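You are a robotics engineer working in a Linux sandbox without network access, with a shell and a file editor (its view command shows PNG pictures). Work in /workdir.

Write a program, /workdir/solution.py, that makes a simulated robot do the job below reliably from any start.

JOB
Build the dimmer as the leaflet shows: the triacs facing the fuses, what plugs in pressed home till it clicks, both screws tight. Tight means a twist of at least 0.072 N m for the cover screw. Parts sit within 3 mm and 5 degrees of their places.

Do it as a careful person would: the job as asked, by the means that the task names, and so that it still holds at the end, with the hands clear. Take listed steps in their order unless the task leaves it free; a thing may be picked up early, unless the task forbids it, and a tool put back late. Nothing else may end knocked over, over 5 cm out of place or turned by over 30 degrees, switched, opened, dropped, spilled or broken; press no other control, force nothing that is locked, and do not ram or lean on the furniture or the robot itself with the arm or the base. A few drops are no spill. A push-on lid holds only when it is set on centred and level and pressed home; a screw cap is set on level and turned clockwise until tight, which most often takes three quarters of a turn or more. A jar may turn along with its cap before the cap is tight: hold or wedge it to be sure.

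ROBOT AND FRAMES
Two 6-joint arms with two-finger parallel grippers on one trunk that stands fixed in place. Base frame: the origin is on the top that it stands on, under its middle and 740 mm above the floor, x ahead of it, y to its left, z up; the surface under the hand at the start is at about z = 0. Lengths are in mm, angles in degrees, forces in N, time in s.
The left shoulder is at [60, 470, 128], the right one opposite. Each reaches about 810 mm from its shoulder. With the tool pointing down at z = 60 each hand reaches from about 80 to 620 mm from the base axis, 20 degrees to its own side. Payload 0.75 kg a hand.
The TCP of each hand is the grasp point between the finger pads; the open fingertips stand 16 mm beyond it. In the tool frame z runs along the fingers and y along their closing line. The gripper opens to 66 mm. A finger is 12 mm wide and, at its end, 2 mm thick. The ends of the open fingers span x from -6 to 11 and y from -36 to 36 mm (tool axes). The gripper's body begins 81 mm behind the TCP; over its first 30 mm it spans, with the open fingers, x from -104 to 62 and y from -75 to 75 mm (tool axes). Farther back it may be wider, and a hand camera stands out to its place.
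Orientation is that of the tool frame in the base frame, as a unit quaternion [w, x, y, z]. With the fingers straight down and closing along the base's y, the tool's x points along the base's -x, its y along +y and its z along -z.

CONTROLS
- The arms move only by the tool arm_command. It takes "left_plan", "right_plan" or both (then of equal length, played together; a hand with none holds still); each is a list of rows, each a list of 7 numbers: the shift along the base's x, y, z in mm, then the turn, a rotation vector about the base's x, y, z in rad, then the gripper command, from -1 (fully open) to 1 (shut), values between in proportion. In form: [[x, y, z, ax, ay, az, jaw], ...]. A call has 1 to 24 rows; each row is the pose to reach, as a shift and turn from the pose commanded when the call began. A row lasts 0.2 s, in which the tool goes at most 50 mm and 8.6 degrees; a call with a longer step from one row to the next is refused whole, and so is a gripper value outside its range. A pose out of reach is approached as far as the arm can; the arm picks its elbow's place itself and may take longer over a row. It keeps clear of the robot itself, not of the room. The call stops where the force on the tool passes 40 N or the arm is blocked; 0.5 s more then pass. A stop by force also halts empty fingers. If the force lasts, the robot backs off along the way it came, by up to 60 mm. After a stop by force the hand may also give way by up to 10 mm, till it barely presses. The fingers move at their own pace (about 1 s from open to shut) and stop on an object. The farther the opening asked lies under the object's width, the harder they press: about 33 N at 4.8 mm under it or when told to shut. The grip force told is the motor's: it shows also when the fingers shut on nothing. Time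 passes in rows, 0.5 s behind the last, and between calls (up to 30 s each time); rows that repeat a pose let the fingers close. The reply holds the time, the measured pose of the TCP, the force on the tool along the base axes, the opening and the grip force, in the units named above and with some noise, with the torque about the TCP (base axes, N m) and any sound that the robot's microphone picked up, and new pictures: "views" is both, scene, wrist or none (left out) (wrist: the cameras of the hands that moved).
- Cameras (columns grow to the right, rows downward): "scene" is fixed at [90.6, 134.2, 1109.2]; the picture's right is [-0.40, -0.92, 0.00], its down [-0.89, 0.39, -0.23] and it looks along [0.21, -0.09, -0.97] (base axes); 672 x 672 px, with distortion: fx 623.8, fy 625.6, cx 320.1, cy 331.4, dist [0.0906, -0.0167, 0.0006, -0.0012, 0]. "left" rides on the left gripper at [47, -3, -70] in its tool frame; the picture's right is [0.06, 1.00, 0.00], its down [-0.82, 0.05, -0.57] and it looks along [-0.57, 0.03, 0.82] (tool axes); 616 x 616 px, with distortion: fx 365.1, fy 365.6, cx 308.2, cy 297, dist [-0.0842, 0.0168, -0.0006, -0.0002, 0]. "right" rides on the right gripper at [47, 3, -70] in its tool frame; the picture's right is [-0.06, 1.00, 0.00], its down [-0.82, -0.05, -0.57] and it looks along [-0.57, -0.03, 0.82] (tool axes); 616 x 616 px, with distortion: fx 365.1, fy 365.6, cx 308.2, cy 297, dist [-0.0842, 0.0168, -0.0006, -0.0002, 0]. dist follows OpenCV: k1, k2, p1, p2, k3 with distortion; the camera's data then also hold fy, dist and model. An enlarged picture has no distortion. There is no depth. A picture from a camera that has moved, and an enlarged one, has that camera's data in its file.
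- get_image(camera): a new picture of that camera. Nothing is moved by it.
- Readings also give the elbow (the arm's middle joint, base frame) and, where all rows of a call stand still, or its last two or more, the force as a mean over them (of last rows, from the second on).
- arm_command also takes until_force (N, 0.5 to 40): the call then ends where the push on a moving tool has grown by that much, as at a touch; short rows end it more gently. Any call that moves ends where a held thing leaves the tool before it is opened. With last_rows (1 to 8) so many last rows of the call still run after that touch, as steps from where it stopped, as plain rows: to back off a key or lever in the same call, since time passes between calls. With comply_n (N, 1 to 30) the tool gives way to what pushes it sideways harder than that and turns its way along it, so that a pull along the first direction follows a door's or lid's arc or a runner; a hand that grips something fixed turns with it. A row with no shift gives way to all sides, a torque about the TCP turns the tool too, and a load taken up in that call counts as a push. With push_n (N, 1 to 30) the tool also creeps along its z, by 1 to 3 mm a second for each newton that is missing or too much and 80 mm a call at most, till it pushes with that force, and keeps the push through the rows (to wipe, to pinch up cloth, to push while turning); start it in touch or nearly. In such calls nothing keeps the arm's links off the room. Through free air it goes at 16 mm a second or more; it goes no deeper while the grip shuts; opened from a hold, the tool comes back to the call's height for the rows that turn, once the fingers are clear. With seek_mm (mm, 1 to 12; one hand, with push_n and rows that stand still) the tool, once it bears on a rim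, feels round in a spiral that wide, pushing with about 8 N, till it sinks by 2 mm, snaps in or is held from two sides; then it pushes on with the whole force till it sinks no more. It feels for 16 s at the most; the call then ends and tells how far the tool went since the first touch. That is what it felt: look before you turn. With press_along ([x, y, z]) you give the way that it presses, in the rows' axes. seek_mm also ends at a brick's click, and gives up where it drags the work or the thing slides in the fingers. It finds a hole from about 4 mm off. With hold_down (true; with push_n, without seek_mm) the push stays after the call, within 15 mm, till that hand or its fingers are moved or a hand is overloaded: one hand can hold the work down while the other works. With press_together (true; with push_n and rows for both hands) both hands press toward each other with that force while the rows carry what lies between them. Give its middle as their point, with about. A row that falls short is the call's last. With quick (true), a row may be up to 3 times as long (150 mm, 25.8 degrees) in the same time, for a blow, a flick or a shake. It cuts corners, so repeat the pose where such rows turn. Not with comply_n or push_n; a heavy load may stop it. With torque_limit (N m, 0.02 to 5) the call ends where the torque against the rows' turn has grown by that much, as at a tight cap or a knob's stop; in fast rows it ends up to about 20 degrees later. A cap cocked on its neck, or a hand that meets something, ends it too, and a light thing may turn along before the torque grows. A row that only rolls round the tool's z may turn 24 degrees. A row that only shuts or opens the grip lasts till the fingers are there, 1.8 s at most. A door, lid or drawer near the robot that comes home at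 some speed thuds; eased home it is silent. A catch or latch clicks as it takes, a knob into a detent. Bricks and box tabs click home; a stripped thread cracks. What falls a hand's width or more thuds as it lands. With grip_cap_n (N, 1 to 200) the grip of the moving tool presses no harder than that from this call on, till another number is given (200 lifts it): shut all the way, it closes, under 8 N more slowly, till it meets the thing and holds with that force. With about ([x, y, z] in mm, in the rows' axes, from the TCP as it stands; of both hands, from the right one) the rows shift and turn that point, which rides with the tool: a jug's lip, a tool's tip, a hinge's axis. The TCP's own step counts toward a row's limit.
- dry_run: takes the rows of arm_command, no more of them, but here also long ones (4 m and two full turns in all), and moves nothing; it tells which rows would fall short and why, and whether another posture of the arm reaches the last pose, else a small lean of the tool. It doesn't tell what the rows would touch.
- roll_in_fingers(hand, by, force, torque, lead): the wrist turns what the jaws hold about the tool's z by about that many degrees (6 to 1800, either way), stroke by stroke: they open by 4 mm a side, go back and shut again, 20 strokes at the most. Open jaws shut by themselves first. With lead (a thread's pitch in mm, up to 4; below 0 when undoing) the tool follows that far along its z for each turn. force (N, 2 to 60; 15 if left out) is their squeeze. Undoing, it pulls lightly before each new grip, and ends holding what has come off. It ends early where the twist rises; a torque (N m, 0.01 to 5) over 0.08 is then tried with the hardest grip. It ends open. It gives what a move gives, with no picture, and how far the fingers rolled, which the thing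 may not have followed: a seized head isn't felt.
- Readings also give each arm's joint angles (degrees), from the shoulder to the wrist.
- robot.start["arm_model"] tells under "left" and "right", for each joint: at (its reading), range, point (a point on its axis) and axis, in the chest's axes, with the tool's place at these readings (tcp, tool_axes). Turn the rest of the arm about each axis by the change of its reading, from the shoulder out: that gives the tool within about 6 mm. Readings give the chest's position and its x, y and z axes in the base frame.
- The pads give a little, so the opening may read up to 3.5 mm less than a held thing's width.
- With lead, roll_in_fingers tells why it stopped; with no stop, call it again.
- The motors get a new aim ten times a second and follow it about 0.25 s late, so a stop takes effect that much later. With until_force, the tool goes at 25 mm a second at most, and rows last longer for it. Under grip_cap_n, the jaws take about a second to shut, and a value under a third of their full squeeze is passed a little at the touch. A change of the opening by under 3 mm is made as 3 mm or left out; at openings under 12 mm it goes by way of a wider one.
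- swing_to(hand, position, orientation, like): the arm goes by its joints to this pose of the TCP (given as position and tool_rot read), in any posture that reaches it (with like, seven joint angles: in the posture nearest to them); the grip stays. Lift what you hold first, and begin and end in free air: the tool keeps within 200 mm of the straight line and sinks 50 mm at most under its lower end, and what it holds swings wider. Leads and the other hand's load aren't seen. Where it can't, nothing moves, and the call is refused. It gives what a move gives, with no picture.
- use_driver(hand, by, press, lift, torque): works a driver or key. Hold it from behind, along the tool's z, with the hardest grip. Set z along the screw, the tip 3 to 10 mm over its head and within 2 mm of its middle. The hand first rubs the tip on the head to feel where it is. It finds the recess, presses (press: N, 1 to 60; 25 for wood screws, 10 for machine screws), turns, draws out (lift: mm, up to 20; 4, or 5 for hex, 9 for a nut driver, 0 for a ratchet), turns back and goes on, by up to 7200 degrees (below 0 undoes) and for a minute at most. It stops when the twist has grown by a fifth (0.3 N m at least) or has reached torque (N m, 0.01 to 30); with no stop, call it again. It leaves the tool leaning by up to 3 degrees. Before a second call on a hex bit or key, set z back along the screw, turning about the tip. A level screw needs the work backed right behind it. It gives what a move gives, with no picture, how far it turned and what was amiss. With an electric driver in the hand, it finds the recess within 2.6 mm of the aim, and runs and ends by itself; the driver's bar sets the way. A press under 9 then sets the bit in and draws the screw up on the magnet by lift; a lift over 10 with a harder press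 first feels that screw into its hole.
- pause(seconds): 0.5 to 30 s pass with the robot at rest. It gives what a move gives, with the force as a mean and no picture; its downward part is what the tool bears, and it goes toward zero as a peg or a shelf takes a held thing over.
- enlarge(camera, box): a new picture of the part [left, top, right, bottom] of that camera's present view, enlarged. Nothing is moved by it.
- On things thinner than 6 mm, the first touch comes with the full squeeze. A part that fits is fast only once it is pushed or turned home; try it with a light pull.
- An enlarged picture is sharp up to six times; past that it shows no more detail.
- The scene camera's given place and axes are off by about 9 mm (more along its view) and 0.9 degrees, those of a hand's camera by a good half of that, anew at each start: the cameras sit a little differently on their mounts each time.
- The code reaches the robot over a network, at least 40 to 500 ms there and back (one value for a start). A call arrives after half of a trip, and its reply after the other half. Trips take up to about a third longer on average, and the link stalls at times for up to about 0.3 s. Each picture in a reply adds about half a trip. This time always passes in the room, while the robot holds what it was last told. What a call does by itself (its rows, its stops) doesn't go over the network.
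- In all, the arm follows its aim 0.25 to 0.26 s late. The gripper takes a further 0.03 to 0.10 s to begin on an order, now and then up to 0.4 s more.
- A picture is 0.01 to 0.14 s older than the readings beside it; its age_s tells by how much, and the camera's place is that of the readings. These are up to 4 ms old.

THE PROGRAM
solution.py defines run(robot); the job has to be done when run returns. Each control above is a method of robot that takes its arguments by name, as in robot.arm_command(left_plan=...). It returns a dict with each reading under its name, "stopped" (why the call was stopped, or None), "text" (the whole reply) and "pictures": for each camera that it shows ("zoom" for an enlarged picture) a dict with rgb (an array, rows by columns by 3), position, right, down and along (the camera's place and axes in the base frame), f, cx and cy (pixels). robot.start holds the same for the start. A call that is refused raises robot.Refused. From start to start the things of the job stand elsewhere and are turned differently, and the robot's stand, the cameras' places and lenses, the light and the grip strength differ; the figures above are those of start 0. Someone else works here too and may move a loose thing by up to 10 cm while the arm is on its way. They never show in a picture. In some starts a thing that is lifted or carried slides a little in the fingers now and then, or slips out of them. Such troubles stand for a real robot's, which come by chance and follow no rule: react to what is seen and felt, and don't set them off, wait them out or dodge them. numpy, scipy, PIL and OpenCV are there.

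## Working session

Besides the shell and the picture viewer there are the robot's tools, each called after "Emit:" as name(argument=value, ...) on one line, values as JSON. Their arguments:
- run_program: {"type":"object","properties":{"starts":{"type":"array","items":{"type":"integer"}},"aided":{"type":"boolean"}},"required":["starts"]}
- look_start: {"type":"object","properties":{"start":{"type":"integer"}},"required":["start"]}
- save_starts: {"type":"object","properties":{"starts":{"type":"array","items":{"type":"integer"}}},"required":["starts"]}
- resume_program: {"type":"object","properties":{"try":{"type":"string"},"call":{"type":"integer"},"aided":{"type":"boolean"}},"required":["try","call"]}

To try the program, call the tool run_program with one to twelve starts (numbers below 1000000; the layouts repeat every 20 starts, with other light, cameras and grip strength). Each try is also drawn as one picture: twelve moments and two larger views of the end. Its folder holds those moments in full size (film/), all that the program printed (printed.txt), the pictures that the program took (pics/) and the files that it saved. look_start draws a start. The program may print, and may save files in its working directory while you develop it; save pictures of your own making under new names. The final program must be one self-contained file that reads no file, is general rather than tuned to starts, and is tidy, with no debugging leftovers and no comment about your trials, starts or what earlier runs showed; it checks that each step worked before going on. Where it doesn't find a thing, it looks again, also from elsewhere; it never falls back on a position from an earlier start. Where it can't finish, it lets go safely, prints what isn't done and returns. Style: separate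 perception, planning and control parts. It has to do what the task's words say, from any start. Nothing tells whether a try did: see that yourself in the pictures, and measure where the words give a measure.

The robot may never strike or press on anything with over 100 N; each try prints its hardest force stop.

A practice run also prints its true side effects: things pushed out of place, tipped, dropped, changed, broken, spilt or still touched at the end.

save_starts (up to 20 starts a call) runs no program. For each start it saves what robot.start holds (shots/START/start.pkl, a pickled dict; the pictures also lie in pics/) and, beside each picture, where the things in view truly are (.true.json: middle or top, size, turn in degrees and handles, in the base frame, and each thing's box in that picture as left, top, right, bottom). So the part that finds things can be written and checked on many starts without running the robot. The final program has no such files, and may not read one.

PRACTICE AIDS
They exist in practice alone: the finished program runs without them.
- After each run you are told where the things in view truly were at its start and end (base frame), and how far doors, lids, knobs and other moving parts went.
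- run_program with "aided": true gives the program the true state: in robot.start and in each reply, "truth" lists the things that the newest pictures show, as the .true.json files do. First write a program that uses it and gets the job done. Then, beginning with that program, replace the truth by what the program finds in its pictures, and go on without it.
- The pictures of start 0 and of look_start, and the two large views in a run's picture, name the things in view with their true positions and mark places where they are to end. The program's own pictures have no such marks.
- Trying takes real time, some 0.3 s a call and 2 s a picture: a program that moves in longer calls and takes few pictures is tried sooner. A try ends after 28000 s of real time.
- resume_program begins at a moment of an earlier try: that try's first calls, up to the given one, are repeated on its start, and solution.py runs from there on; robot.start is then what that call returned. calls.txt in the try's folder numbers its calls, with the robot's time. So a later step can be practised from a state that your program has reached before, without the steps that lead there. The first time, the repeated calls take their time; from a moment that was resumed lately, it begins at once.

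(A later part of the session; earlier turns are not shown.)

```bash
cd /workdir && cat src/j_arm.py src/k_looking.py
```

```text
# ======================================================================================
# Control, part 1: one arm with its gripper and hand camera
# ======================================================================================

FRICTION = np.array([0.2, 0.72, 0.42, 0.3, 0.2, 0.25])
STIFFNESS = np.array([75.0, 300.0, 300.0, 95.0, 125.0, 40.0])


class Arm:
    """Works in true joint angles and poses: the readings, corrected by the calibration.

    FRICTION (degrees) is how far each joint trails its command, STIFFNESS (N m per rad) how it yields to load.
    """

    def __init__(self, robot, side):
        self.robot, self.side = robot, side
        self.jaw, self.heard, self.partner = -1.0, "", None
        self.load, self.taken = None, None
        self.bias = np.zeros(3)
        self.note(robot.start)
        self.aim = turned(self.read, aligning(self.read[:3, 2], -UP), self.read[:3, 3])
        self.calibration = Calibration(side, inverse(self.read) @ View(robot.start["pictures"][side]).pose)

    @property
    def offsets(self):
        return self.calibration.offsets

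    def fixtures(self):
        """The parts of the robot that this arm must keep off: the camera's post, both feet and the other arm, parked."""
        solids = [rod(26, 0, 1000, BLACK), *(rod(radius, 0, 26, BLACK, *middle) for middle, radius in FEET),
                  *(rod(62, 0, 200, BLACK, x, y) for x, y, _ in SHOULDERS.values())]
        other = [SHOULDERS[self.partner.side], forward(self.partner.side, PARKED)[:3, 3]]
        return solids + [Solid(np.vstack([rod(110, 0, 1000, BLACK, x, y).points for x, y, _ in other]))]

    def reach(self, pose):
        """Joint angles for a pose of the tool, or None if they aren't well within the arm's range."""
        joints = backward(self.side, pose)
        return joints if joints is not None and allowed(joints - self.offsets) else None

    def clear_of_post(self, joints):
        """Whether the forearm keeps off the scene camera's post."""
        _, elbow, wrist, _ = links(self.side, joints)
        return np.linalg.norm(np.linspace(elbow[:2, 3], wrist[:2, 3], 12), axis=1).min() > 75

    def permitted(self, joints, probe):
        """Whether the robot, going by its readings, will let the arm come so near the post and its own foot."""
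        points = apply(forward(self.side, joints - self.offsets), probe.points) - SHOULDERS[self.side] * (1, 1, 0)
        return self.clear_of_post(joints) and bool((np.hypot(*points[:, :2].T) > np.where(points[:, 2] < 80, 118, 80)).all())

    def note(self, reply):
        w, x, y, z = reply[self.side + "_tool_rot"]
        self.read = frame(Rotation.from_quat([x, y, z, w]).as_matrix(), reply[self.side + "_position"] + self.bias)
        self.opening, self.reply = reply[self.side + "_opening"], reply
        self.force = np.array(reply.get(self.side + "_mean force", reply[self.side + "_wrist_force"]))
        self.heard += reply["text"]

    def heard_click(self):
        """Whether something has snapped in, and not popped out again."""
        return max(self.heard.rfind("snap"), self.heard.rfind("click")) > self.heard.rfind("pop")

    @property
    def joints(self):
        return backward(self.side, self.read) + self.offsets

    @property
    def pose(self):
        return forward(self.side, self.joints)

    @property
    def camera(self):
        return self.calibration.camera(self.joints - self.offsets)

    def play(self, rows, **options):
        """Runs through joint angles, one set a row."""
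        poses = [forward(self.side, joints - self.offsets) for joints in rows]
        calls = math.ceil(len(poses) / 20)
        for part in np.array_split(np.array(poses), calls):
            plan = [[*map(float, pose[:3, 3] - self.aim[:3, 3]), *map(float, to_twist(pose @ inverse(self.aim))[3:]),
                     self.jaw] for pose in part]
            try:
                self.note(self.robot.arm_command(**{self.side + "_plan": plan}, **options))
            except self.robot.Refused as refusal:
                raise Trouble(f"a move was refused: {refusal}") from refusal
            self.aim = part[-1]
            if self.reply["stopped"] or "out of reach" in self.reply["text"] or gap(self.aim, self.read)[0] > 35:
                self.aim = self.read
                raise Trouble(self.reply["stopped"] or "the arm fell short")

    @property
    def aimed(self):
        return backward(self.side, self.aim) + self.offsets

    def paced(self, waypoints, speed=1.0):
        """Rows along straight legs in joint space, each eased in and out."""
        rows = []
        for a, b in zip(waypoints, waypoints[1:]):
            poses = [forward(self.side, a + (b - a) * share) for share in np.linspace(0, 1, 9)]
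            steps = np.array([gap(p, q) for p, q in zip(poses, poses[1:])]) / (42.0, 7.6)
            length = max(8 * steps.max(), np.abs(b - a).max() / 10.0) / speed
            if length > 0.02:
                pace = np.ones(math.ceil(length + 1))
                pace[[0, -1]] = 0.5
                rows += [a + (b - a) * share for share in np.cumsum(pace) / pace.sum()]
        return rows

    def travel(self, waypoints, speed=1.0):
        rows = self.paced([self.aimed, *waypoints], speed)
        if rows:
            self.play(rows)

    def solve(self, pose):
        joints = backward(self.side, pose)
        if joints is None:
            raise Trouble("out of reach")
        return joints

    def sinking(self, pose):
        """The way each joint turns as the tool goes down through a pose."""
        return np.clip((self.solve(moved(pose, -UP)) - self.solve(pose)) / 0.004, -1.0, 1.0)

    def approach(self, pose, tolerance=None, via=(), point=(0, 0, 0)):
        """Comes down slowly onto a pose, with the slack of every joint taken up on the same side.

        So approached, the arm trails its command by a repeatable amount, which each pass takes into the aim.
        """
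        goal = self.solve(pose)
        start = self.solve(moved(pose, 7 * UP)) - 2.6 * FRICTION * np.sign(self.sinking(pose) + 0.5)
        ramp = [start + (goal - start) * share for share in (0.0, 0.2, 0.42, 0.62, 0.8, 0.92, 0.98, 1.0)]
        for gain in (1.0,) if tolerance is None else (0.6, 0.5, 0.4, 0.3):
            self.play(self.paced([self.aimed, *via, start]) + ramp)
            miss = apply(self.pose, point) - apply(pose, point)
            self.aim, via = blend(self.aim, self.read, gain if norm(miss) < 2.0 else 1.0), ()
            P('    app', miss, self.joints - goal) #dev
            if tolerance is None or norm(miss * (1, 1, 0.4)) < tolerance:
                break

    def glide(self, pose, step=3.0):
        """Goes straight to a pose at a given number of mm a row."""
        start = forward(self.side, self.aimed)
        distance, angle = gap(start, pose)
        count = math.ceil(max(distance / step, angle / 4.0)) + 1
        shares = np.minimum(np.arange(1, count + 1) / (count - 0.6), 1.0)
        self.play([self.solve(blend(start, pose, share)) for share in shares])

    def rise(self, height):
        """Goes straight up after coming down, the slack of the joints taken up first."""
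        pose = forward(self.side, self.aimed)
        slack = -1.6 * FRICTION * self.sinking(pose)
        heights = [h for h in (0, 1, 3, 7, 13, 21, 31, 43, 57, 72, 88) if h < height] + [height] * 2
        rows = [backward(self.side, moved(pose, h * UP)) for h in heights]
        self.play([joints + slack for joints in rows if joints is not None])

    def press(self, pose, force):
        """Leans on whatever holds the tool at a pose, straight down with a force in N."""
        joints = self.solve(pose)
        lever = jacobian(self.side, joints)[2] * math.degrees(1e-3)
        start, goal = self.aimed, joints - np.degrees(force * lever / STIFFNESS)
        self.play([start + (goal - start) * share for share in (0.25, 0.5, 0.75, 1.0, 1.0, 1.0)])

    def roll(self, degrees, axis, step=22.0):
        """Turns the tool about the z axis of a pose that is given in its own frame."""
        start, count = forward(self.side, self.aimed) @ axis, math.ceil(abs(degrees) / step)
        self.play([self.solve(start @ rot_z(degrees * k / count) @ inverse(axis)) for k in range(1, count + 1)])

    def twist(self, degrees, axis, torque):
        """Rolls in small steps until something holds against a torque in N m; says whether it did."""
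        felt = 0.0
        while degrees > 0 and felt < torque:
            step = 8.0 if felt < torque / 3 else 3.0
            self.roll(step, axis, 4.0)
            degrees, felt = degrees - step, self.reply[self.side + "_moment"][2]
            P('    twist', degrees, felt, self.force, apply(self.pose, axis[:3, 3])) #dev
        return felt >= torque

    def unwind(self, axis):
        """Rolls back until nothing holds against the roll any more."""
        for _ in range(8):
            if self.reply[self.side + "_moment"][2] > 0.02:
                self.roll(-2.5, axis)
                P('    unwind', self.reply[self.side + "_moment"][2]) #dev

    def set_opening(self, opening):
        """Chooses the opening that the fingers take during the next move."""
        self.jaw = float(np.clip(1 - 2 * opening / WIDEST, -1.0, 1.0))

    @property
    def wanted_opening(self):
        return (1 - self.jaw) * WIDEST / 2

    def grip(self, opening):
        self.set_opening(opening)
        self.play([self.aimed] * 2)

    def view(self, picture):
        view = View(picture)
        self.read = view.pose @ inverse(self.calibration.told)
        view.pose, view.fingers = self.camera, [(finger_shape(self.opening), self.pose)]
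        return view

    def look(self):
        """A picture at rest; it also tells how the readings differ from the place that is stated for the camera."""
        self.play([self.aimed], views="wrist")
        read, view = self.read, self.view(self.reply["pictures"][self.side])
        self.bias = self.bias + self.read[:3, 3] - read[:3, 3]
        return view

    def look_closely(self, view, point, radius):
        """An enlarged picture of the surroundings of a point, which must show in the present view."""
        half = float(np.clip(radius * view.scale(point), view.size[0] / 12, view.size[0] / 2 - 1))
        x, y = map(float, np.clip(view.project(point), half, view.size - half))
        reply = self.robot.enlarge(camera=self.side, box=[x - half, y - half, x + half, y + half])
        return self.view(reply["pictures"]["zoom"])


# ======================================================================================
# Control, part 2: looking about
# ======================================================================================

ROUGHLY = spread(15, 4)


class Lookout:
    """Moves the hand cameras about to calibrate the arms and to keep the world up to date."""

    def __init__(self, robot):
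        self.robot, self.world = robot, World()
        self.left, self.right = Arm(robot, "left"), Arm(robot, "right")
        self.left.partner, self.right.partner = self.right, self.left

    def way(self, arm, joints):
        """Waypoints that take the hand, with whatever it holds, to some joint angles."""
        probe = Probe(max(arm.opening, arm.wanted_opening), arm.load)
        return route(arm, Terrain(self.world, arm, arm.load), probe, arm.aimed, joints)

    def park(self, arm):
        if np.abs(arm.aimed - PARKED).max() > 6:
            arm.travel(self.way(arm, PARKED))

    def look_from(self, arm, joints):
        arm.travel(self.way(arm, joints))
        return arm.look()

    def look_at(self, arm, point, distance, sight=-UP):
        """A view of a point, from as near a line of sight as is handy."""
        options = viewpoints(arm, Terrain(self.world, arm, arm.load), point, distance)
        if not options:
            raise Trouble("no place to look from")
        return self.look_from(arm, min(options, key=lambda option: angle_between(option[1], sight)
                                       + 0.12 * np.abs(option[0] - arm.aimed).max())[0])

    def find_base(self):
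        """Finds the base roughly, by the scene camera; if need be with the left arm swung out of its way."""
        self.right.travel([PARKED])
        best = (0.0, None)
        for swing in (10, 80, -35):
            if best[0] < 0.72:
                self.left.travel([PARKED + (swing, 0, 0, 0, 0, 0)])
                view = balanced(View(self.robot.get_image(camera="scene")["pictures"]["scene"]))
                best = max([best, *detect([(view, [])], BASE)], key=lambda pair: pair[0])
        if best[0] < 0.5:
            raise Trouble("the base is not to be seen")
        return Thing(BASE, best[1])

    def calibrate(self, arm, thing, count):
        """Looks at a thing in postures as unlike as can be, to learn where the arm truly is."""
        calibration, used = arm.calibration, []
        terrain, options = Terrain(self.world, arm), []
        for distance in (255, 320, 380):
            if len(options) < 30:
                options += [(joints, angle_between(sight, -UP)) for joints, sight
                            in viewpoints(arm, terrain, thing.pose[:3, 3], distance) if sight[2] < -0.62]
        for _ in range(2 * count):
            if len(calibration.sightings) >= count or len(used) >= len(options):
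                break
            used.append(max(options, key=lambda option: min((norm((option[0] - other) * (1, 1, 1, 1, 1, 0.45))
                                                             for other in used), default=0.0) - 0.6 * option[1])[0])
            view = self.look_from(arm, used[-1])
            if calibration.fingers is None and calibration.see_fingers(view, arm.pose, arm.opening):
                view.pose = arm.camera
            others, first = self.world.scene(view, thing), not calibration.sightings
            fit = (track_either if first else track)(view, thing.kind, thing.pose, others, 64 if first else 16, 8, ROUGHLY, 16 if first else 4)
            for reach in (6, 4):
                fit = fit_edges(view, thing.kind.solids, fit.pose, ROUGHLY, others, reach)
            if fit.quality > 0.45 and calibration.fingers is not None:
                calibration.see(arm.joints - arm.offsets, view, thing, fit)
        if len(calibration.sightings) < 3:
            raise Trouble(f"the {arm.side} arm can't make out the {thing.kind.name}")

    def views_of(self, places):
        """Balanced views of places on the table, as far as the left hand can get them."""
        views = []
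        for x, y in places:
            with contextlib.suppress(Trouble):
                views.append(balanced(self.look_at(self.left, np.array([x, y, 0.0]), 280)))
        return views

    def sweep(self, offset=0.0):
        """Views that cover the work area."""
        columns = np.array([170.0, 330.0, 490.0]) - offset / 2
        return self.views_of((x, y) for row, y in enumerate(np.arange(480 - offset, -200, -190))
                             for x in columns[::(-1) ** row])

    def search(self, kind, near):
        """The loose things of a kind; if none is known, looks for one near a place, round it, and all over."""
        ring = [near[:2] + 90 * rot_z(angle)[:2, 0] for angle in (45, 135, 225, 315)]
        for look in (lambda: self.views_of([near[:2]]), lambda: self.views_of(ring), self.sweep, lambda: self.sweep(95)):
            if not self.world.loose(kind):
                self.world.take_stock(look())
        if not self.world.loose(kind):
            self.world.mirages.clear()
            raise Trouble(f"the {kind.name} is not to be found")
        return self.world.loose(kind)
```

```bash
cd /workdir && cat src/l_skills.py src/m_screws.py src/d_kinematics.py
```

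```text
# ======================================================================================
# Control, part 3: picking up, setting down and fitting
# ======================================================================================

NEARBY = spread((6, 6, 0.8), (0.3, 0.3, 10))
NUDGES = ((0, 0, 0), (1.1, 0, 0), (-1.1, 0, 0), (0, 1.1, 0), (0, -1.1, 0), (2.2, 0, 0), (-2.2, 0, 0))


class Handler(Lookout):
    """The single steps of the work; each checks its result and raises Trouble if it went wrong."""

    def hover(self, arm, pose):
        """Brings the tool to rest at a pose in free air, from above."""
        arm.approach(pose, via=self.way(arm, arm.solve(moved(pose, 7 * UP)))[:-1])

    def measure(self, view, thing):
        """Renews the pose of a resting thing from a close view, and gives it as this view has it."""
        others = self.world.scene(view, thing)
        fit = track_either(view, thing.kind, thing.pose, others, 10.0, 6.0, NEARBY)
        covered = coverage(balanced(view), thing.kind, fit.pose, others)
        P('  measure', thing.kind.name, round(fit.quality, 2), fit.count, round(covered, 2), tw(fit.pose @ inverse(thing.pose))[3:], fit.pose[:3, 3] - thing.pose[:3, 3]) #dev
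        SHOW('measure', view, thing.kind, fit.pose, others) #dev
        if fit.quality < 0.3 or fit.quality + covered < 0.8:
            self.world.doubt(thing)
            raise Trouble(f"the {thing.kind.name} is not where it was")
        thing.pose = levelled(fit.pose, thing.pose)
        return fit.pose

    def tell_twins(self, arm, view, thing):
        """Settles by a close look which way round a thing lies."""
        close = arm.look_closely(view, thing.pose[:3, 3], thing.kind.radius + 4)
        scores, fits = rate_twins(close, thing.kind, thing.pose, self.world.scene(close, thing))
        P('  twins', scores) #dev
        SHOW('twins', close, thing.kind, fits[scores.argmax()].pose, []) #dev
        thing.settled = np.ptp(np.sort(scores)[-2:]) > 15
        thing.pose = thing.pose @ thing.kind.twins[scores.argmax()]

    def measure_load(self, arm, view):
        """Renews the pose of the held thing in the hand."""
        thing = arm.load
        if thing.kind is SCREW:
            view = arm.look_closely(view, thing.pose[:3, 3], 14)
        others, basis = self.world.scene(view, thing), arm.pose @ shift(*PINCH)
        fit = track_held(view, thing.kind, thing.pose, others, basis)
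        P('  held', thing.kind.name, round(fit.quality, 2), fit.count, tw(inverse(basis) @ fit.pose @ inverse(thing.pose) @ basis), arm.opening) #dev
        SHOW('held', view, thing.kind, fit.pose, others) #dev
        if (arm.opening < 1 or fit.quality < (0.22 if thing.kind in (DRIVER, CHOKE, TRIAC) else 0.35)
                or angle_between(fit.pose[:3, 2], thing.pose[:3, 2]) > (6 if thing.kind in LARGE else 18)):
            raise Trouble(f"the {thing.kind.name} is not in the hand as it should be")
        thing.pose = fit.pose

    def measure_carrier(self, view, carrier, reaches=(4, 20)):
        """Renews the pose of the dimmer by one of its large parts, and gives that as this view has it."""
        others = self.world.scene(view, carrier)
        for reach in reaches:
            fit = track(view, carrier.kind, carrier.pose, others, reach, reach / 3, spread((3, 3, 1), (0.4, 0.4, 2)))
            P('  carrier', carrier.kind.name, round(fit.quality, 2), fit.count, tw(inverse(carrier.pose) @ fit.pose)) #dev
            SHOW('carrier', view, carrier.kind, fit.pose, others) #dev
            if fit.quality > 0.45:
                carrier.root.pose = levelled(fit.pose, carrier.pose) @ inverse(carrier.pose) @ carrier.root.pose
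                return fit.pose
        raise Trouble(f"the {carrier.kind.name} is not where it was")

    def take(self, thing, move):
        """Grips a thing as planned, unless a close look shows that the plan has to be made anew."""
        arm, planned, tool = move.arm, thing.pose, thing.pose @ inverse(move.hold)
        depth = apply(planned, thing.kind.pinch)[2] + thing.kind.span(move.hold) / 2 - apply(tool, TIP_CORNERS)[:, 2].min()
        arm.set_opening(move.opening)
        self.hover(arm, moved(tool, (depth + 18) * UP))
        view = arm.look()
        if thing.kind is SCREW:
            view = arm.look_closely(view, planned[:3, 3], 26)
        self.world.tried.append(tool)
        seen = self.measure(view, thing)
        if not thing.settled:
            self.tell_twins(arm, view, thing)
        if any(np.greater(gap(thing.pose, planned), (5, 20))):
            self.world.tried.pop()
            return False
        tool = moved(thing.pose, 0.6 * (seen - thing.pose)[:3, 3]) @ inverse(move.hold)
        arm.approach(moved(tool, (depth + 3) * UP), 1.1)
        arm.glide(tool, 4.0)
        P('  at grasp', tw(inverse(tool) @ arm.pose), arm.force) #dev
        arm.grip(0.0)
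        P('  gripped', arm.opening, thing.kind.span(move.hold), arm.reply[arm.side + '_grasp_force']) #dev
        if not -3.6 < arm.opening - thing.kind.span(move.hold) < 2.0:
            raise Trouble(f"the fingers missed the {thing.kind.name}")
        arm.load, arm.taken = thing, (tool, thing.pose)
        thing.pose = tool @ move.hold
        thing.ride(arm)
        thing.local = moved(thing.local, (0, -apply(thing.local, thing.kind.pinch)[1], 0))
        return True

    def release(self, arm, carrier, pose, height=28):
        """Lets go of the load, which is then taken to lie at a pose on a carrier (None: the table)."""
        arm.grip(arm.opening + 11)
        arm.load.carrier, arm.load.local, arm.load = carrier, pose, None
        arm.rise(height)

    def lower(self, arm, tool, start, proud):
        """Lowers the tool in stages from a height over a pose; says whether it got there."""
        for height in np.r_[np.arange(start - 5.0, 3.0, -8.0), -0.8]:
            arm.glide(moved(tool, height * UP), 2.0)
            P('  lowered', round(height, 1), arm.pose[:3, 3] - tool[:3, 3], arm.force) #dev
            if arm.pose[2, 3] - tool[2, 3] > (height + 3.3 if height > 0 else proud):
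                return False
        return True

    def set_down(self, move):
        arm, thing = move.arm, move.arm.load
        self.hover(arm, moved(move.target @ inverse(thing.local), 14 * UP))
        self.measure_load(arm, arm.look())
        tool = move.target @ inverse(thing.local)
        arm.approach(moved(tool, 4 * UP), 1.6)
        if not self.lower(arm, tool, 4, 4):
            raise Trouble(f"something is in the way of the {thing.kind.name}")
        self.release(arm, None, move.target)
        thing.come_loose()

    def put_back(self, arm):
        """Lays the load down where it came from, feeling for the ground in case it has slid in the fingers."""
        tool, pose = arm.taken
        self.hover(arm, moved(tool, 22 * UP))
        self.lower(arm, tool, 20, 0)
        self.release(arm, None, pose)

    def let_go(self, arm):
        """The last resort: lowers a load where it is until it bears on something, and opens."""
        if arm.load is not None:
            height = apply(arm.load.pose, arm.load.kind.corners)[:, 2].min()
            self.lower(arm, moved(arm.pose, -height * UP), height, 0)
            self.release(arm, None, arm.load.pose)

    def drag(self, holder, rider, move):
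        """Draws the fuse holder along the table."""
        if self.take(holder, move):
            arm, way = move.arm, (move.target - holder.pose)[:3, 3] * (1, 1, 0)
            arm.glide(moved(arm.taken[0], way + 0.8 * UP), 3.0)
            rider.pose = moved(rider.pose, way)
            self.release(arm, None, moved(arm.taken[1], way))

    def press_home(self, arm, forces):
        """Presses harder and harder until something snaps in; says whether it did."""
        stuck = arm.pose
        for force in forces:
            if not arm.heard_click():
                arm.press(stuck, force)
                P('  pressed', force, arm.pose[:3, 3] - stuck[:3, 3], arm.force) #dev
        arm.press(arm.pose, 0)
        return arm.heard_click()

    def push_home(self, arm, thing):
        """Presses on a thing's top with the shut fingertips until it snaps in."""
        tool = Planner(self.world, (arm,), thing).poke()
        arm.set_opening(0.0)
        self.hover(arm, moved(tool, 12 * UP))
        arm.approach(moved(tool, 6 * UP), 1.0)
        self.lower(arm, moved(tool, -1.5 * UP), 11, 0)
        self.press_home(arm, (16, 24, 30, 36))
        arm.set_opening(40.0)
        arm.rise(28)
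        if not arm.heard_click():
            raise Trouble(f"the {thing.kind.name} does not click")

    def insert(self, move, seat, carrier):
        """Puts the load into its seat, trying a little aside where it catches on the rim, and presses it home."""
        arm, thing = move.arm, move.arm.load
        place = min((seat.pose @ alike for alike in thing.kind.symmetries),
                    key=lambda place: gap(carrier.pose @ place, move.target)[1])
        seen, tool = move.target @ inverse(place), move.target @ inverse(thing.local)
        if thing.kind is COVER:
            self.hover(arm, moved(tool, 76 * UP))
            self.measure_load(arm, arm.look())
            tool = move.target @ inverse(thing.local)
            arm.approach(moved(tool, 72 * UP), 1.5)
            if not self.lower(arm, moved(tool, (seat.entry + 7) * UP), 40, 3):
                raise Trouble("the cover is caught on something")
        else:
            self.hover(arm, moved(tool, (seat.entry + 8) * UP))
        for nudge in NUDGES:
            view = arm.look()
            self.measure_load(arm, view)
            if thing.kind not in LARGE:
                seen = self.measure_carrier(view, carrier)
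            tool = seen @ moved(place, nudge) @ inverse(thing.local)
            arm.approach(moved(tool, (seat.entry + 2.5) * UP), 0.65)
            arm.heard = ""
            down = self.lower(arm, tool, seat.entry, seat.proud)
            guided = arm.pose[2, 3] - tool[2, 3] < seat.entry - 0.6
            if self.press_home(arm, seat.forces if guided else ()) or down:
                break
            arm.rise(max(tool[2, 3] + seat.entry + 8 - arm.pose[2, 3], 8))
        else:
            raise Trouble(f"the {thing.kind.name} does not go in")
        self.release(arm, carrier, place)
        try:
            if not seat.clicks:
                self.check_seated(arm, thing)
            elif not arm.heard_click():
                self.push_home(arm, thing)
        except Trouble:
            thing.come_loose()
            raise

    def check_seated(self, arm, thing):
        """Looks whether a thing that was just let go sits as it should."""
        large = thing.kind in LARGE
        for look in (arm.look, lambda: self.look_at(arm, thing.pose[:3, 3], 260 if large else 170)):
            view = look()
            expected = thing.pose if large else self.measure_carrier(view, thing.carrier) @ thing.local
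            if thing.kind is SCREW:
                view = arm.look_closely(view, expected[:3, 3], 14)
            pose = seated(view, thing.kind, expected, self.world.scene(view, thing))
            if pose is not None:
                thing.pose = levelled(pose, thing.pose) if large else thing.pose
                return
        raise Trouble(f"the {thing.kind.name} does not sit right")


# ======================================================================================
# Control, part 4: the cover screws and the screwdriver
# ======================================================================================

FINGER_STROKES, FINGER_STROKE, DRIVER_STROKE = 8, 300.0, 200.0
TIGHT = 0.28
TIP_UNSEEN = np.array([-1.8, 0.0, 2.5])
SCREW_IN_FINGERS = shift(3.0, 0.0, 16.0)


class Fitter(Handler):
    """Runs the screws down with the fingers, then tightens them with the screwdriver."""

    driver_home = handled = None

    def over_screw(self, screw, point, roll, lean=0.0):
        """A frame at a point on a screw's axis, its z down and rolled so far from the way the arm faces."""
        place = apply(screw.pose, point)
        return moved(posture("left", place, lean, 0, -roll), place)

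    def driver_at(self, screw, point):
        """The pose of the tool that has the screwdriver's tip at a point over a screw; it leans only to reach."""
        to_tool = inverse(self.spindle(self.left))
        for lean in range(9):
            joints = backward("left", self.over_screw(screw, SCREW_TOP + 30 * UP, 0, lean) @ to_tool)
            if joints is not None and joints[2] > 34:
                return self.over_screw(screw, SCREW_TOP + point, -DRIVER_STROKE / 2, lean) @ to_tool
        raise Trouble("the screw is too far away for the screwdriver")

    def run_down(self, screw):
        """Turns a standing screw in by its head, the fingertips just clear of the cover."""
        arm, cover = self.left, screw.carrier
        screw.local = shift(*screw.local[:2, 3], COVER_HEIGHT)
        arm.set_opening(19.0)
        self.hover(arm, self.over_screw(screw, 16 * UP, -FINGER_STROKE / 2) @ inverse(SCREW_IN_FINGERS))
        for stroke in range(FINGER_STROKES):
            self.measure_carrier(arm.look(), cover)
            height = 0.7 + max(0.0, 3.0 - 0.6 * stroke)
            arm.approach(self.over_screw(screw, height * UP, -FINGER_STROKE / 2) @ inverse(SCREW_IN_FINGERS), 1.2)
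            arm.grip(0.0)
            P('  stroke', stroke, arm.opening, apply(inverse(arm.pose), screw.pose[:3, 3])) #dev
            if not 6.0 < arm.opening < 10.5:
                raise Trouble("the fingers missed the screw's head")
            arm.roll(FINGER_STROKE, SCREW_IN_FINGERS)
            P('     end', arm.opening, apply(inverse(arm.pose), screw.pose[:3, 3]), arm.reply['left_moment'][2], arm.force) #dev
            arm.grip(19.0)
            arm.rise(10)
            arm.roll(-FINGER_STROKE, SCREW_IN_FINGERS)

    def swivel(self, arm, end, spot):
        """Sets the screwdriver's tip on a spot and lowers the tool to a pose, so that it turns between the fingers."""
        start = moved(end, spot + UP - apply(end @ arm.load.local, DRIVER_TIP))
        self.hover(arm, moved(start, 8 * UP))
        a, b = apply(start, PINCH) - spot, apply(end, PINCH) - spot
        shares = np.r_[np.linspace(0, 0.9, 12), 0.95, 0.98, 1, 1]
        arc = [np.interp(share, (0, 1), (norm(a) - 1, norm(b))) * unit(a + (b - a) * share) - a for share in shares]
        arm.play([arm.solve(moved(start, offset)) for offset in (4 * UP, *arc)])
        P('  swivelled', arm.pose[:3, 3] - end[:3, 3], arm.force, arm.opening) #dev

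    def take_driver(self, near):
        """Picks the screwdriver up and turns it to lie along the fingers."""
        arm = self.left
        for _ in range(3):
            self.handled = driver = self.search(DRIVER, near)[0]
            if self.take(driver, Planner(self.world, (arm,), driver).driver_grasp(driver.pose)):
                break
        else:
            raise Trouble("the screwdriver does not lie still")
        if self.driver_home is None:
            self.driver_home = arm.taken[1]
        arm.rise(20)
        end, length = Planner(self.world, (arm,), driver).swivel()
        if end is None:
            raise Trouble("no room to turn the screwdriver")
        self.swivel(arm, end, apply(end, PINCH + length * UP))
        driver.local = shift(*PINCH + length * UP) @ rot_y(180) @ shift(*-DRIVER_TIP)
        arm.rise(30)
        self.measure_load(arm, arm.look())

    def spindle(self, arm):
        """The screwdriver's tip in the tool's frame, its z in line with the wrist: a roll about that spares the arm."""
        tip = apply(arm.load.local, DRIVER_TIP) + TIP_UNSEEN
        if angle_between(arm.load.local[:3, 2], -UP) > 9:
            raise Trouble("the screwdriver is askew in the fingers")
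        return shift(*tip) @ aligning(UP, tip + HAND_LENGTH * UP)

    def tighten(self, screw):
        """Turns a screw with the screwdriver until it holds against the turn."""
        arm = self.left
        for nudge in 2 * NUDGES[:5]:
            self.hover(arm, self.driver_at(screw, 22 * UP))
            view = arm.look()
            self.measure_load(arm, view)
            self.measure_carrier(view, screw.carrier)
            spindle, tool = self.spindle(arm), self.driver_at(screw, nudge)
            arm.approach(moved(tool, 6 * UP), 0.8, point=spindle[:3, 3])
            arm.glide(moved(tool, -13 * UP), 1.5)
            P('  driver in', spindle[:3, 3], apply(arm.pose, spindle[:3, 3]) - apply(screw.pose, SCREW_TOP), arm.force, arm.joints) #dev
            tight = arm.twist(DRIVER_STROKE, spindle, TIGHT)
            P('  twisted', tight, apply(arm.pose, spindle[:3, 3]) - apply(screw.pose, SCREW_TOP), arm.force, arm.reply['left_moment'], arm.joints) #dev
            arm.unwind(spindle)
            arm.rise(24)
            P('  out', arm.force, arm.reply['left_moment']) #dev
            if tight:
                return
        raise Trouble("the screw does not get tight")

    def put_back(self, arm):
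        """As for other things; the screwdriver goes to where it first lay, its tip touching first."""
        if arm.load.kind is not DRIVER:
            return super().put_back(arm)
        move = Planner(self.world, (arm,), arm.load).driver_grasp(self.driver_home)
        self.swivel(arm, moved(move.target @ inverse(move.hold), -UP), apply(move.target, DRIVER_TIP))
        return self.release(arm, None, move.target, 45)

# ======================================================================================
# Kinematics of one arm (waist, shoulder, elbow, forearm roll, wrist pitch, wrist roll)
# ======================================================================================

UPPER_ARM, UPPER_ARM_BEND, FOREARM, HAND_LENGTH = 305.85, 11.227, 300.0, 199.7
SHOULDERS = {"left": np.array([60.0, 470.0, 128.0]), "right": np.array([60.0, -470.0, 128.0])}
FEET = [(np.zeros(2), 58), *((shoulder[:2], 100) for shoulder in SHOULDERS.values())]
LOWEST = np.array([-170.0, -98.0, 46.0, -165.0, 14.0, -168.0])
HIGHEST = np.array([170.0, 67.0, 172.0, 165.0, 120.0, 168.0])
WRIST_TO_TOOL = shift(HAND_LENGTH) @ rot_y(90)


def links(side, joints):
    """Poses of the waist, the elbow, the wrist and the tool."""
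    waist = shift(*SHOULDERS[side]) @ rot_z(joints[0])
    elbow = waist @ rot_y(joints[1] + UPPER_ARM_BEND) @ shift(z=UPPER_ARM) @ rot_y(joints[2] - 90 - UPPER_ARM_BEND)
    wrist = elbow @ shift(FOREARM) @ rot_x(joints[3]) @ rot_y(joints[4])
    return waist, elbow, wrist, wrist @ rot_x(joints[5]) @ WRIST_TO_TOOL


def forward(side, joints):
    return links(side, joints)[3]


def backward(side, pose):
    """The elbow-up joint angles that give a tool pose, or None if it is out of reach."""
    x, y, z = pose[:3, 3] - HAND_LENGTH * pose[:3, 2] - SHOULDERS[side]
    out, far = math.hypot(x, y), math.sqrt(x * x + y * y + z * z)
    cosine = (UPPER_ARM ** 2 + far ** 2 - FOREARM ** 2) / (2 * UPPER_ARM * far)
    if abs(cosine) > 1:
        return None
    lean = math.atan2(out, z) - math.acos(cosine)
    pitch = math.degrees(math.atan2(UPPER_ARM * math.cos(lean) - z, out - UPPER_ARM * math.sin(lean)))
    waist, shoulder = math.degrees(math.atan2(y, x)), math.degrees(lean) - UPPER_ARM_BEND
    m = (rot_z(waist) @ rot_y(pitch))[:3, :3].T @ pose[:3, :3] @ WRIST_TO_TOOL[:3, :3].T
    wrist = math.atan2(m[1, 0], -m[2, 0]), math.acos(max(-1.0, min(1.0, m[0, 0]))), math.atan2(m[0, 1], m[0, 2])
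    return np.r_[waist, shoulder, pitch + 90 - shoulder, np.degrees(wrist)]


def allowed(joints):
    return joints is not None and bool(((joints > LOWEST) & (joints < HIGHEST)).all())


def jacobian(side, joints):
    """Shift (mm) and turn (rad) of the tool, in base axes, for one degree of each joint."""
    pose, columns = forward(side, joints), []
    for nudge in np.eye(6) * 0.01:
        other = forward(side, joints + nudge)
        columns.append(np.r_[other[:3, 3] - pose[:3, 3], to_twist(other @ inverse(pose))[3:]] / 0.01)
    return np.array(columns).T
```

```bash
cd /workdir && cat src/c_models.py; cat exp/dev.py | head -70
```

```text
# ======================================================================================
# The dimmer: its parts, and where the leaflet puts them (x right, y back, z up as assembled)
# ======================================================================================

TABLE, BLACK, GREY, STEEL, DULL_STEEL = (122, 143, 157), (30, 30, 32), (128, 132, 137), (120, 118, 117), (78, 76, 74)
WHITE, IVORY, BEIGE, CARD = (195, 195, 188), (185, 175, 150), (192, 190, 173), (165, 130, 90)
RED, ORANGE, COPPER, BRASS, RUBBER = (154, 53, 49), (195, 114, 48), (160, 82, 35), (200, 155, 55), (52, 50, 47)
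YELLOW, GREEN, PCB, TRACE, BLUE = (178, 150, 47), (60, 122, 75), (42, 80, 55), (60, 122, 78), (58, 91, 146)

PLATE_TOP = 8.0
BOARD_BOTTOM = PLATE_TOP + 7.0
BOARD_THICKNESS = 1.6
COVER_HEIGHT = 52.0
CHAMFER = 1.0
SIDES = (-1, 1)


class Kind:
    """A sort of thing.

    keys: colours that give it away in a picture, each with the middle and the breadth of its patch.
    ups: the directions of its own frame that can point up when it rests, the usual one first.
    turns: how many turns about its z leave it looking the same (0: any); flips: whether it has no top end.
    twins: turns that leave its outline alike, so that only a close look tells them apart.
    pinch: the point to take it by; spans: its width there along each own axis that the fingers may close along.
    """

    def __init__(self, name, solids, keys=(), ups=((0, 0, 1),), turns=1, flips=False, twins=(),
                 pinch=(0, 0, 0), spans=None):
        self.name, self.solids, self.keys, self.turns, self.flips = name, Shape(solids), keys, turns, flips
        self.pinch, self.spans = np.array(pinch, float), spans
        self.corners = np.vstack([solid.points for solid in solids])
        self.corners = self.corners[ConvexHull(self.corners).vertices]
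        self.radius = np.linalg.norm(self.corners, axis=1).max()
        self.rests = [self.resting(rot_x(180) if up[2] == -1 else aligning(up, UP)) for up in ups]
        count = turns or 48
        self.symmetries = [rot_z(360 * k / count) @ rot_x(flip) for k in range(count) for flip in (0, 180)[:1 + flips]]
        self.twins = [np.eye(4), *twins]
        self.skin = np.vstack([solid.skin(max(3.0, self.radius / 16)) for solid in solids if solid.solid])

    def span(self, hold):
        """Its width between the fingers, given its pose in the hand."""
        return self.spans[np.abs(hold[1, :len(self.spans)]).argmax()]

    def resting(self, pose, level=0.0):
        """The pose lowered or raised until the thing stands on the level."""
        return moved(pose, (level - apply(pose, self.corners)[:, 2].min()) * UP)


def base_shape():
    top = PLATE_TOP
    solids = [box(196, 172, top - 3, top, GREY, 0, -14), box(195, 171, 0, top - 3, GREY, 0, -14, fit=False)]
    for s in SIDES:
        solids += [box(170, 3.3, top - 1, top + 5, GREY, 0, s * 67.2, fit=False),
                   box(3.3, 120, top - 1, top + 5, GREY, s * 93.2, 0, fit=False),
                   lathe([(top, 4.5), (top + 48.5, 4.5), (top + 50, 3.3)], BRASS, s * 80),
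                   rod(6.8, top - 1, BOARD_BOTTOM, BRASS, s * 80),
                   *socket(30.6, 14.6, top, 6, GREEN, s * 47, -86.9)]
    return solids + [rod(4, top - 1, BOARD_BOTTOM, BRASS, x, y) for x in (-60, 0, 60) for y in (-55, 0, 55)]


def board_shape():
    top = BOARD_THICKNESS
    solids = [box(178, 126, 0, top, PCB), box(30, 26.5, 1, 27.2, BLUE, 0, 3), *socket(28.7, 20.6, top, 5, BLACK, 0, 46),
              *socket(26.7, 11.6, top, 4, BLACK, 0, -28), *socket(26.7, 11.6, top, 4, BLACK, 0, -50)]
    for s in SIDES:
        x = s * 47
        solids += [*socket(26.6, 18.6, top, 5.3, IVORY, x, 46),
                   lathe([(1, 4.5), (14.7, 4.5), (17.7, 3)], IVORY, x, 12),
                   box(13.6, 13.6, 1, 14.2, (45, 85, 65), x, -50), rod(4, 1, 21, STEEL, x, -50), rod(3, 1, 62, STEEL, x, -50),
                   rod(6, top - 0.02, top + 0.02, TABLE, s * 80, solid=False)]
        for a, b in (((26, -12), (26, 4)), ((69, 20), (69, 33)), ((76, -58), (76, -30)),
                     ((18, 46), (30, 46)), ((18, -50), (36, -50))):
            solids.append(stripe((s * a[0], a[1]), (s * b[0], b[1]), 2.7, top, TRACE))
        for end in SIDES:
            solids += [box(5.5, 15, 1, 14, STEEL, x + end * 14.5, -22, fit=False),
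                       box(1.2, 8, 1, 9.5, STEEL, x + end * 20.2, -22, fit=False)]
    return solids


def cover_shape():
    top = COVER_HEIGHT
    solids = [box(196, 144, 0, top, BEIGE), box(77.5, 12.8, 70, 79.7, BLACK)]
    for s in SIDES:
        solids += [box(8, 12.8, top - 1, 70, BLACK, s * 34.75), rod(3.3, top - 0.02, top + 0.02, BLACK, s * 80, solid=False),
                   rod(5.05, top - 0.02, top + 0.02, BLACK, s * 47, -50, solid=False)]
        solids += [stripe((s * 25.2, y), (s * 68.8, y), 2.05, top, BLACK) for y in 20.1 + 5.54 * np.arange(5)]
    return solids


def plug(length, width, height, colour, top=None):
    """A block about its middle, chamfered at the foot."""
    foot = -height / 2
    return slab([(foot, length - 2 * CHAMFER, width - 2 * CHAMFER), (foot + CHAMFER, length, width),
                 (-foot if top is None else top, length, width)], colour)


def triac_shape():
    fins = [box(1.5, 12, -9, 17, BLACK, x, 3) for x in np.linspace(-12.25, 12.25, 7)]
    stubs = [box(1.5, 4, -9, 17, BLACK, s * x, -7) for s in SIDES for x in (8.2, 12.25)]
    return [plug(26, 18, 34, RED, -9), box(26, 2.4, -9, 17, BLACK, 0, -4), *fins, *stubs]


def terminal_shape():
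    windows = [box(4.8, 0.2, 0.0, 4.8, BLACK, x, s * 7, solid=False) for x in (-9, 0, 9) for s in SIDES]
    screws = [rod(2.3, 10.4, 10.7, STEEL, x, solid=False, shiny=True) for x in (-9, 0, 9)]
    return [plug(30, 14, 21, GREEN), *windows, *screws]


def holder_shape():
    posts = [box(3, 6, 1, 9.3, CARD, s * 22 + e * 7.5, y) for s in SIDES for e in SIDES for y in (-11.8, 11.8)]
    return [box(74, 30, 0, 5.8, CARD), *posts]


def block_shape():
    return [box(70, 30, 0, 10, CARD), *(rod(2.6, 9.98, 10.02, BLACK, s * 20, solid=False) for s in SIDES)]


def screw_shape():
    return [lathe([(0, 4.5), (3, 4.5), (4, 3.6)], STEEL, shiny=True),
            lathe([(-12, 1.6), (-11, 2.3), (0, 2.3)], STEEL, shiny=True),
            rod(3.6, 3.98, 4.02, STEEL, solid=False), rod(2.88, 4.0, 4.04, STEEL, solid=False, shiny=True)]


def driver_shape():
    return [lathe([(-102, 0.8), (-99, 2.7), (-84, 2.9)], BLACK), rod(3, -84, 3, STEEL, shiny=True),
            squarish([(2, 5.6), (5.6, 10.8), (9.5, 12.5), (27, 12)], YELLOW),
            squarish([(27, 12), (44, 15.15), (54, 15.65), (86.5, 16)], RUBBER),
            squarish([(86.5, 16), (92, 15.75), (96.5, 14.6), (100, 11.3), (102, 6)], YELLOW)]


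FACES = ((0, 1, 0), (0, -1, 0), (0, 0, 1), (1, 0, 0), (-1, 0, 0), (0, 0, -1))
HALF_TURNS = (rot_x(180), rot_y(180), rot_z(180))

BASE = Kind("base", base_shape(), [(GREY, (0, -14, PLATE_TOP), 175)])
BOARD = Kind("board", board_shape(), [(BLUE, (0, 3, 22), 32)], pinch=(0, 3, 15), spans=(30, 26.5))
COVER = Kind("cover", cover_shape(), [(BLACK, (0, 0, 76), 38)], pinch=(0, 0, 72), spans=(None, 12))
HOLDER = Kind("fuse holder", holder_shape(), [(CARD, (0, 0, 5), 46)], turns=2, pinch=(0, 0, 3), spans=(None, 30))
BLOCK = Kind("screw block", block_shape(), [(CARD, (0, 0, 9), 48)], turns=2)
FUSE = Kind("fuse", [rod(4.8, -10, 10, WHITE), *(rod(5, *sorted((s * 10, s * 19)), STEEL, shiny=True) for s in SIDES)],
            [(WHITE, (0, 0, 0), 16)], [(1, 0, 0)], 0, True, spans=(9.6, 9.6))
CHOKE = Kind("choke", [lathe([(s * z, r) for z, r in ((3.6, 12.7), (5.1, 12.3), (6.15, 11.2), (6.5, 9.8)) for s in SIDES], COPPER),
                       rod(5.5, -6.52, 6.52, (55, 48, 45), fit=False, solid=False, shiny=True)],
             [(COPPER, (0, 0, 0), 23)], [(0, 0, 1), (1, 0, 0)], 0, True, spans=(25.4, 25.4))
CAPACITOR = Kind("capacitor", [plug(26, 11, 20, YELLOW)],
                 [(YELLOW, (0, 0, 0), 24)], [FACES[k] for k in (0, 2, 3, 5)], 2, twins=HALF_TURNS[:1],
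                 pinch=(0, 0, 3), spans=(26, 11, 20))
RELAY = Kind("relay", [plug(28, 20, 28, ORANGE)],
             [(ORANGE, (0, 0, 0), 31)], [FACES[k] for k in (0, 2, 3, 5)], 2, twins=map(rot_y, (90, 180, 270)),
             pinch=(0, 0, 4), spans=(28, 20, 28))
TRIAC = Kind("triac", triac_shape(), [(RED, (0, 0, -13), 20)], FACES, twins=HALF_TURNS[2:],
             pinch=(0, 0, 4), spans=(26, 18, 34))
TERMINAL = Kind("terminal block", terminal_shape(),
                [(GREEN, (0, 0, 0), 27)], [FACES[k] for k in (0, 2, 3, 5)], 2, twins=HALF_TURNS[:1],
                pinch=(0, 0, 3.5), spans=(30, 14, 21))
SCREW = Kind("screw", screw_shape(), [(STEEL, (0, 0, -2), 9.5), (DULL_STEEL, (0, 0, -2), 9.5)],
             [(0.978, 0, 0.208), (0, 0, -1)], 0, pinch=(0, 0, 1.4), spans=(9, 9))
KNOB = Kind("knob", [lathe([(-9, 12.2), (8, 12.2), (8.8, 11.2)], BLACK), rod(9.2, 8.7, 8.9, ORANGE, solid=False)],
            [(ORANGE, (0, 0, 9), 16), (BLACK, (0, 0, 0), 23)], [(0, 0, 1), (1, 0, 0), (0, 0, -1)], 0, spans=(24.6, 24.6))
DRIVER = Kind("screwdriver", driver_shape(), [(RUBBER, (0, 0, 56), 44)], [(0.997, 0, 0.076)], 0,
              pinch=(0, 0, 72), spans=(32, 32))
LARGE = (BOARD, COVER)
FLAT = (*LARGE, BASE, HOLDER, BLOCK)
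DRIVER_TIP = np.array([0.0, 0.0, -102.0])
SCREW_TOP = np.array([0.0, 0.0, 4.0])


def finger_shape(opening):
    """Both fingers in the tool's frame: the wedges and the heels behind them."""
    solids = []
    for s in SIDES:
        wedge = [(x, y, 16) for x in (-1.4, 8.6) for y in (0, 1.5)] + [(x, y, -36) for x in (-19.8, 19.3) for y in (5.1, 24.2)]
        heel = [(x, y, z) for z, xs in ((-33, (-19, 19)), (-42, (-27, 27)), (-65, (-22, 22))) for x in xs for y in (5, 25)]
        for points, exact in ((wedge, True), (heel, False)):
            solids.append(Solid([(x, s * (opening / 2 + y), z) for x, y, z in points], (38, 38, 38), fit=exact))
    return Shape(solids)


def hand_shape():
    """The gripper behind its fingers: rail, motor and wrist, hand camera, and the bracket opposite it."""
    bracket = [(-25, -108), (-50, -103), (-88, -88), (-104, -96), (-104, -118), (-70, -135), (-25, -128)]
    return [box(48, 150, -92, -65, BLACK), box(56, 64, -225, -92, BLACK), box(42, 16, -88, -68, BLACK, 42),
            Solid([(x, y, z) for x, z in bracket for y in (-24, 24)])]


class Seat:
    """Where a kind of thing belongs on its carrier.

    entry: how far above that it first meets its guides; proud: how far above it a thing within its guides may stop;
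    steepest: how far the hand may lean to fit it; clicks: whether it has to be pressed home.
    """

    def __init__(self, kind, carrier, pose, entry, steepest, clicks=False, proud=2.7):
        self.kind, self.carrier, self.pose = kind, carrier, pose
        self.entry, self.steepest, self.clicks, self.proud = entry, steepest, clicks, proud
        self.forces = (12, 20, 26) if clicks else (8, 12) if kind is SCREW else ()
        self.thing = None


def leaflet():
    """The seats in the leaflet's order."""
    top = BOARD_THICKNESS
    return [Seat(BOARD, BASE, shift(z=BOARD_BOTTOM), 43, 36),
            *(Seat(FUSE, BOARD, shift(s * 47, -22, top + 9) @ rot_y(90), 7, 24, True, 1.0) for s in SIDES),
            *(Seat(CHOKE, BOARD, shift(s * 47, 12, top + 6.5), 16, 31) for s in SIDES),
            *(Seat(CAPACITOR, BOARD, shift(0, y, top + 10), 4, 16, True) for y in (-28, -50)),
            Seat(RELAY, BOARD, shift(0, 46, top + 14), 5, 16, True),
            *(Seat(TRIAC, BOARD, shift(s * 47, 46, top + 17), 5.3, 16, True) for s in SIDES),
            *(Seat(TERMINAL, BASE, shift(s * 47, -86.9, PLATE_TOP + 10.5), 6, 16, True) for s in SIDES),
            Seat(COVER, BASE, shift(z=PLATE_TOP), 19, 21),
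            *(Seat(SCREW, COVER, shift(s * 80, 0, COVER_HEIGHT + 6), 6, 46) for s in SIDES),
            *(Seat(KNOB, COVER, shift(s * 47, -50, COVER_HEIGHT + 12), 12, 16, True) for s in SIDES)]


import sys,json,glob,pickle,os
def _load(names=None):
    src=''.join(open(f).read() for f in sorted(glob.glob('/workdir/src/[a-y]_*.py')))
    exec(compile(src,'/workdir/all_src.py','exec'),globals())
    open('/workdir/all_src.py','w').write(src)
_load()
DEBUG=False
np.set_printoptions(precision=2,suppress=True,linewidth=170)
def loadpic(f):
    d=json.load(open(f.replace('.png','.json'))); d['rgb']=cv2.imread(f)[:,:,::-1].copy(); return d
def overlay(view,items,others=(),scale=1,gain=1.3,match=True):
    im=cv2.resize(np.clip(view.rgb[:,:,::-1]*float(gain),0,255).astype(np.uint8),None,fx=scale,fy=scale,interpolation=cv2.INTER_CUBIC)
    for k,(s,p) in enumerate(items):
        o=Outline(view,s,p,list(others)+[it for j,it in enumerate(items) if j!=k],spacing=4,limit=2500)
        if not len(o.points): continue
        px,n,off,found=o.match(view,p,2.0)
        for u,f,d in zip(px,found,off):
            cv2.circle(im,(int(((u[0]+.5)*scale-.5)*16),int(((u[1]+.5)*scale-.5)*16)),14,(0,255,0) if f and abs(d)<1.2 else (255,0,255),-1,cv2.LINE_AA,4)
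    return im
def tile(ims,out,cols=3,size=None):
    s=size or max(i.shape[0] for i in ims)
    ims=[cv2.resize(i,(s,s),interpolation=cv2.INTER_AREA) if i.shape[:2]!=(s,s) else i for i in ims]
    while len(ims)%cols: ims.append(np.zeros_like(ims[0]))
    cv2.imwrite(out,np.vstack([np.hstack(ims[i:i+cols]) for i in range(0,len(ims),cols)]))
def qm(q): return Rotation.from_quat([q[1],q[2],q[3],q[0]]).as_matrix()
def tw(T):
    t=to_twist(T); return np.r_[t[:3],np.degrees(t[3:])]
def loadplan(f):
    d=pickle.load(open(f,'rb')); v=View.__new__(View); v.rgb=cv2.imdecode(d['rgb'],1); v.focal,v.centre,v.pose,v.dist,v._tones=d['focal'],d['centre'],d['pose'],np.zeros(5),{}; v.size=np.array(v.rgb.shape[1::-1]); return v
def grid(ims,out,cols,scale=1):
    ims=[cv2.resize(i,None,fx=scale,fy=scale,interpolation=cv2.INTER_AREA) for i in ims]
    while len(ims)%cols: ims.append(np.zeros_like(ims[0]))
    cv2.imwrite(out,np.vstack([np.hstack(ims[i:i+cols]) for i in range(0,len(ims),cols)]))
def truth(s): return json.load(open(f'/workdir/shots/{s%20}/pics/000_scene.true.json'))['things']
def unpack(d):
    v=View.__new__(View); v.rgb=cv2.imdecode(d['rgb'],1); v.focal,v.centre,v.pose,v.dist,v._tones=d['focal'],d['centre'],d['pose'],d['dist'],{}
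    v.size=np.array(v.rgb.shape[1::-1]); v.fingers=[(finger_shape(o),p) for p,o in d['fingers']]; return v
class FakeRobot:
    def __init__(s,n): s.start=pickle.load(open(f'/workdir/shots/{n%20}/start.pkl','rb'))
def fake(n):
    L=Lookout(FakeRobot(n))
    for a in (L.left,L.right):
        def play(rows,a=a,**k): a.aim=a.read=forward(a.side,rows[-1]-a.offsets); a.rows=getattr(a,'rows',0)+len(rows)
        a.play=play; a.look=lambda:None
    return L
KINDS={k.name:k for k in STOCK}
def loadworld(n,W=None):
    W=W or World(); th,W.bare,off=pickle.load(open(f'/tmp/world{n}.pkl','rb')); W.things=[Thing(KINDS[k],p) for k,p in th]; return W
def P(*a): 
    if DEBUG: print(*a)
def SHOW(*a): pass
def loadshow(f):
    d=pickle.load(open(f,'rb')); v=unpack(d['view']); return v,KINDS[d['kind']],d['pose'],[(KINDS[k].solids,p) for k,p in d['others']]+v.fingers
def loadck(f,robot=None):
    class U(pickle.Unpickler):
        def persistent_load(s,p): return KINDS[p[1]] if p[0]=='kind' else robot if p[0]=='robot' else globals()[p[1]]
    B=U(open(glob.glob('/workdir/runs/'+f)[0],'rb')).load(); new=leaflet()
    for a,b in zip(new,B.seats): a.thing=b.thing
    B.seats=new; return B
def wire(view,items,scale,gain=1.2):
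    im=cv2.resize(np.clip(view.rgb[:,:,::-1]*float(gain),0,255).astype(np.uint8),None,fx=scale,fy=scale,interpolation=cv2.INTER_CUBIC)
    for solids,pose in items:
        for s in solids:
            for e in s.edges:
                if e[12]:
                    a,b=((view.project(apply(pose,e[:6].reshape(2,3)))+.5)*scale-.5)*16
                    cv2.line(im,tuple(a.astype(int)),tuple(b.astype(int)),(0,0,255),1,cv2.LINE_AA,4)
    return im
def showfiles(run,pat): return sorted(glob.glob(glob.glob(f'/workdir/runs/{run}*')[0]+f'/show/*{pat}*.pkl'))
CFG={}
```

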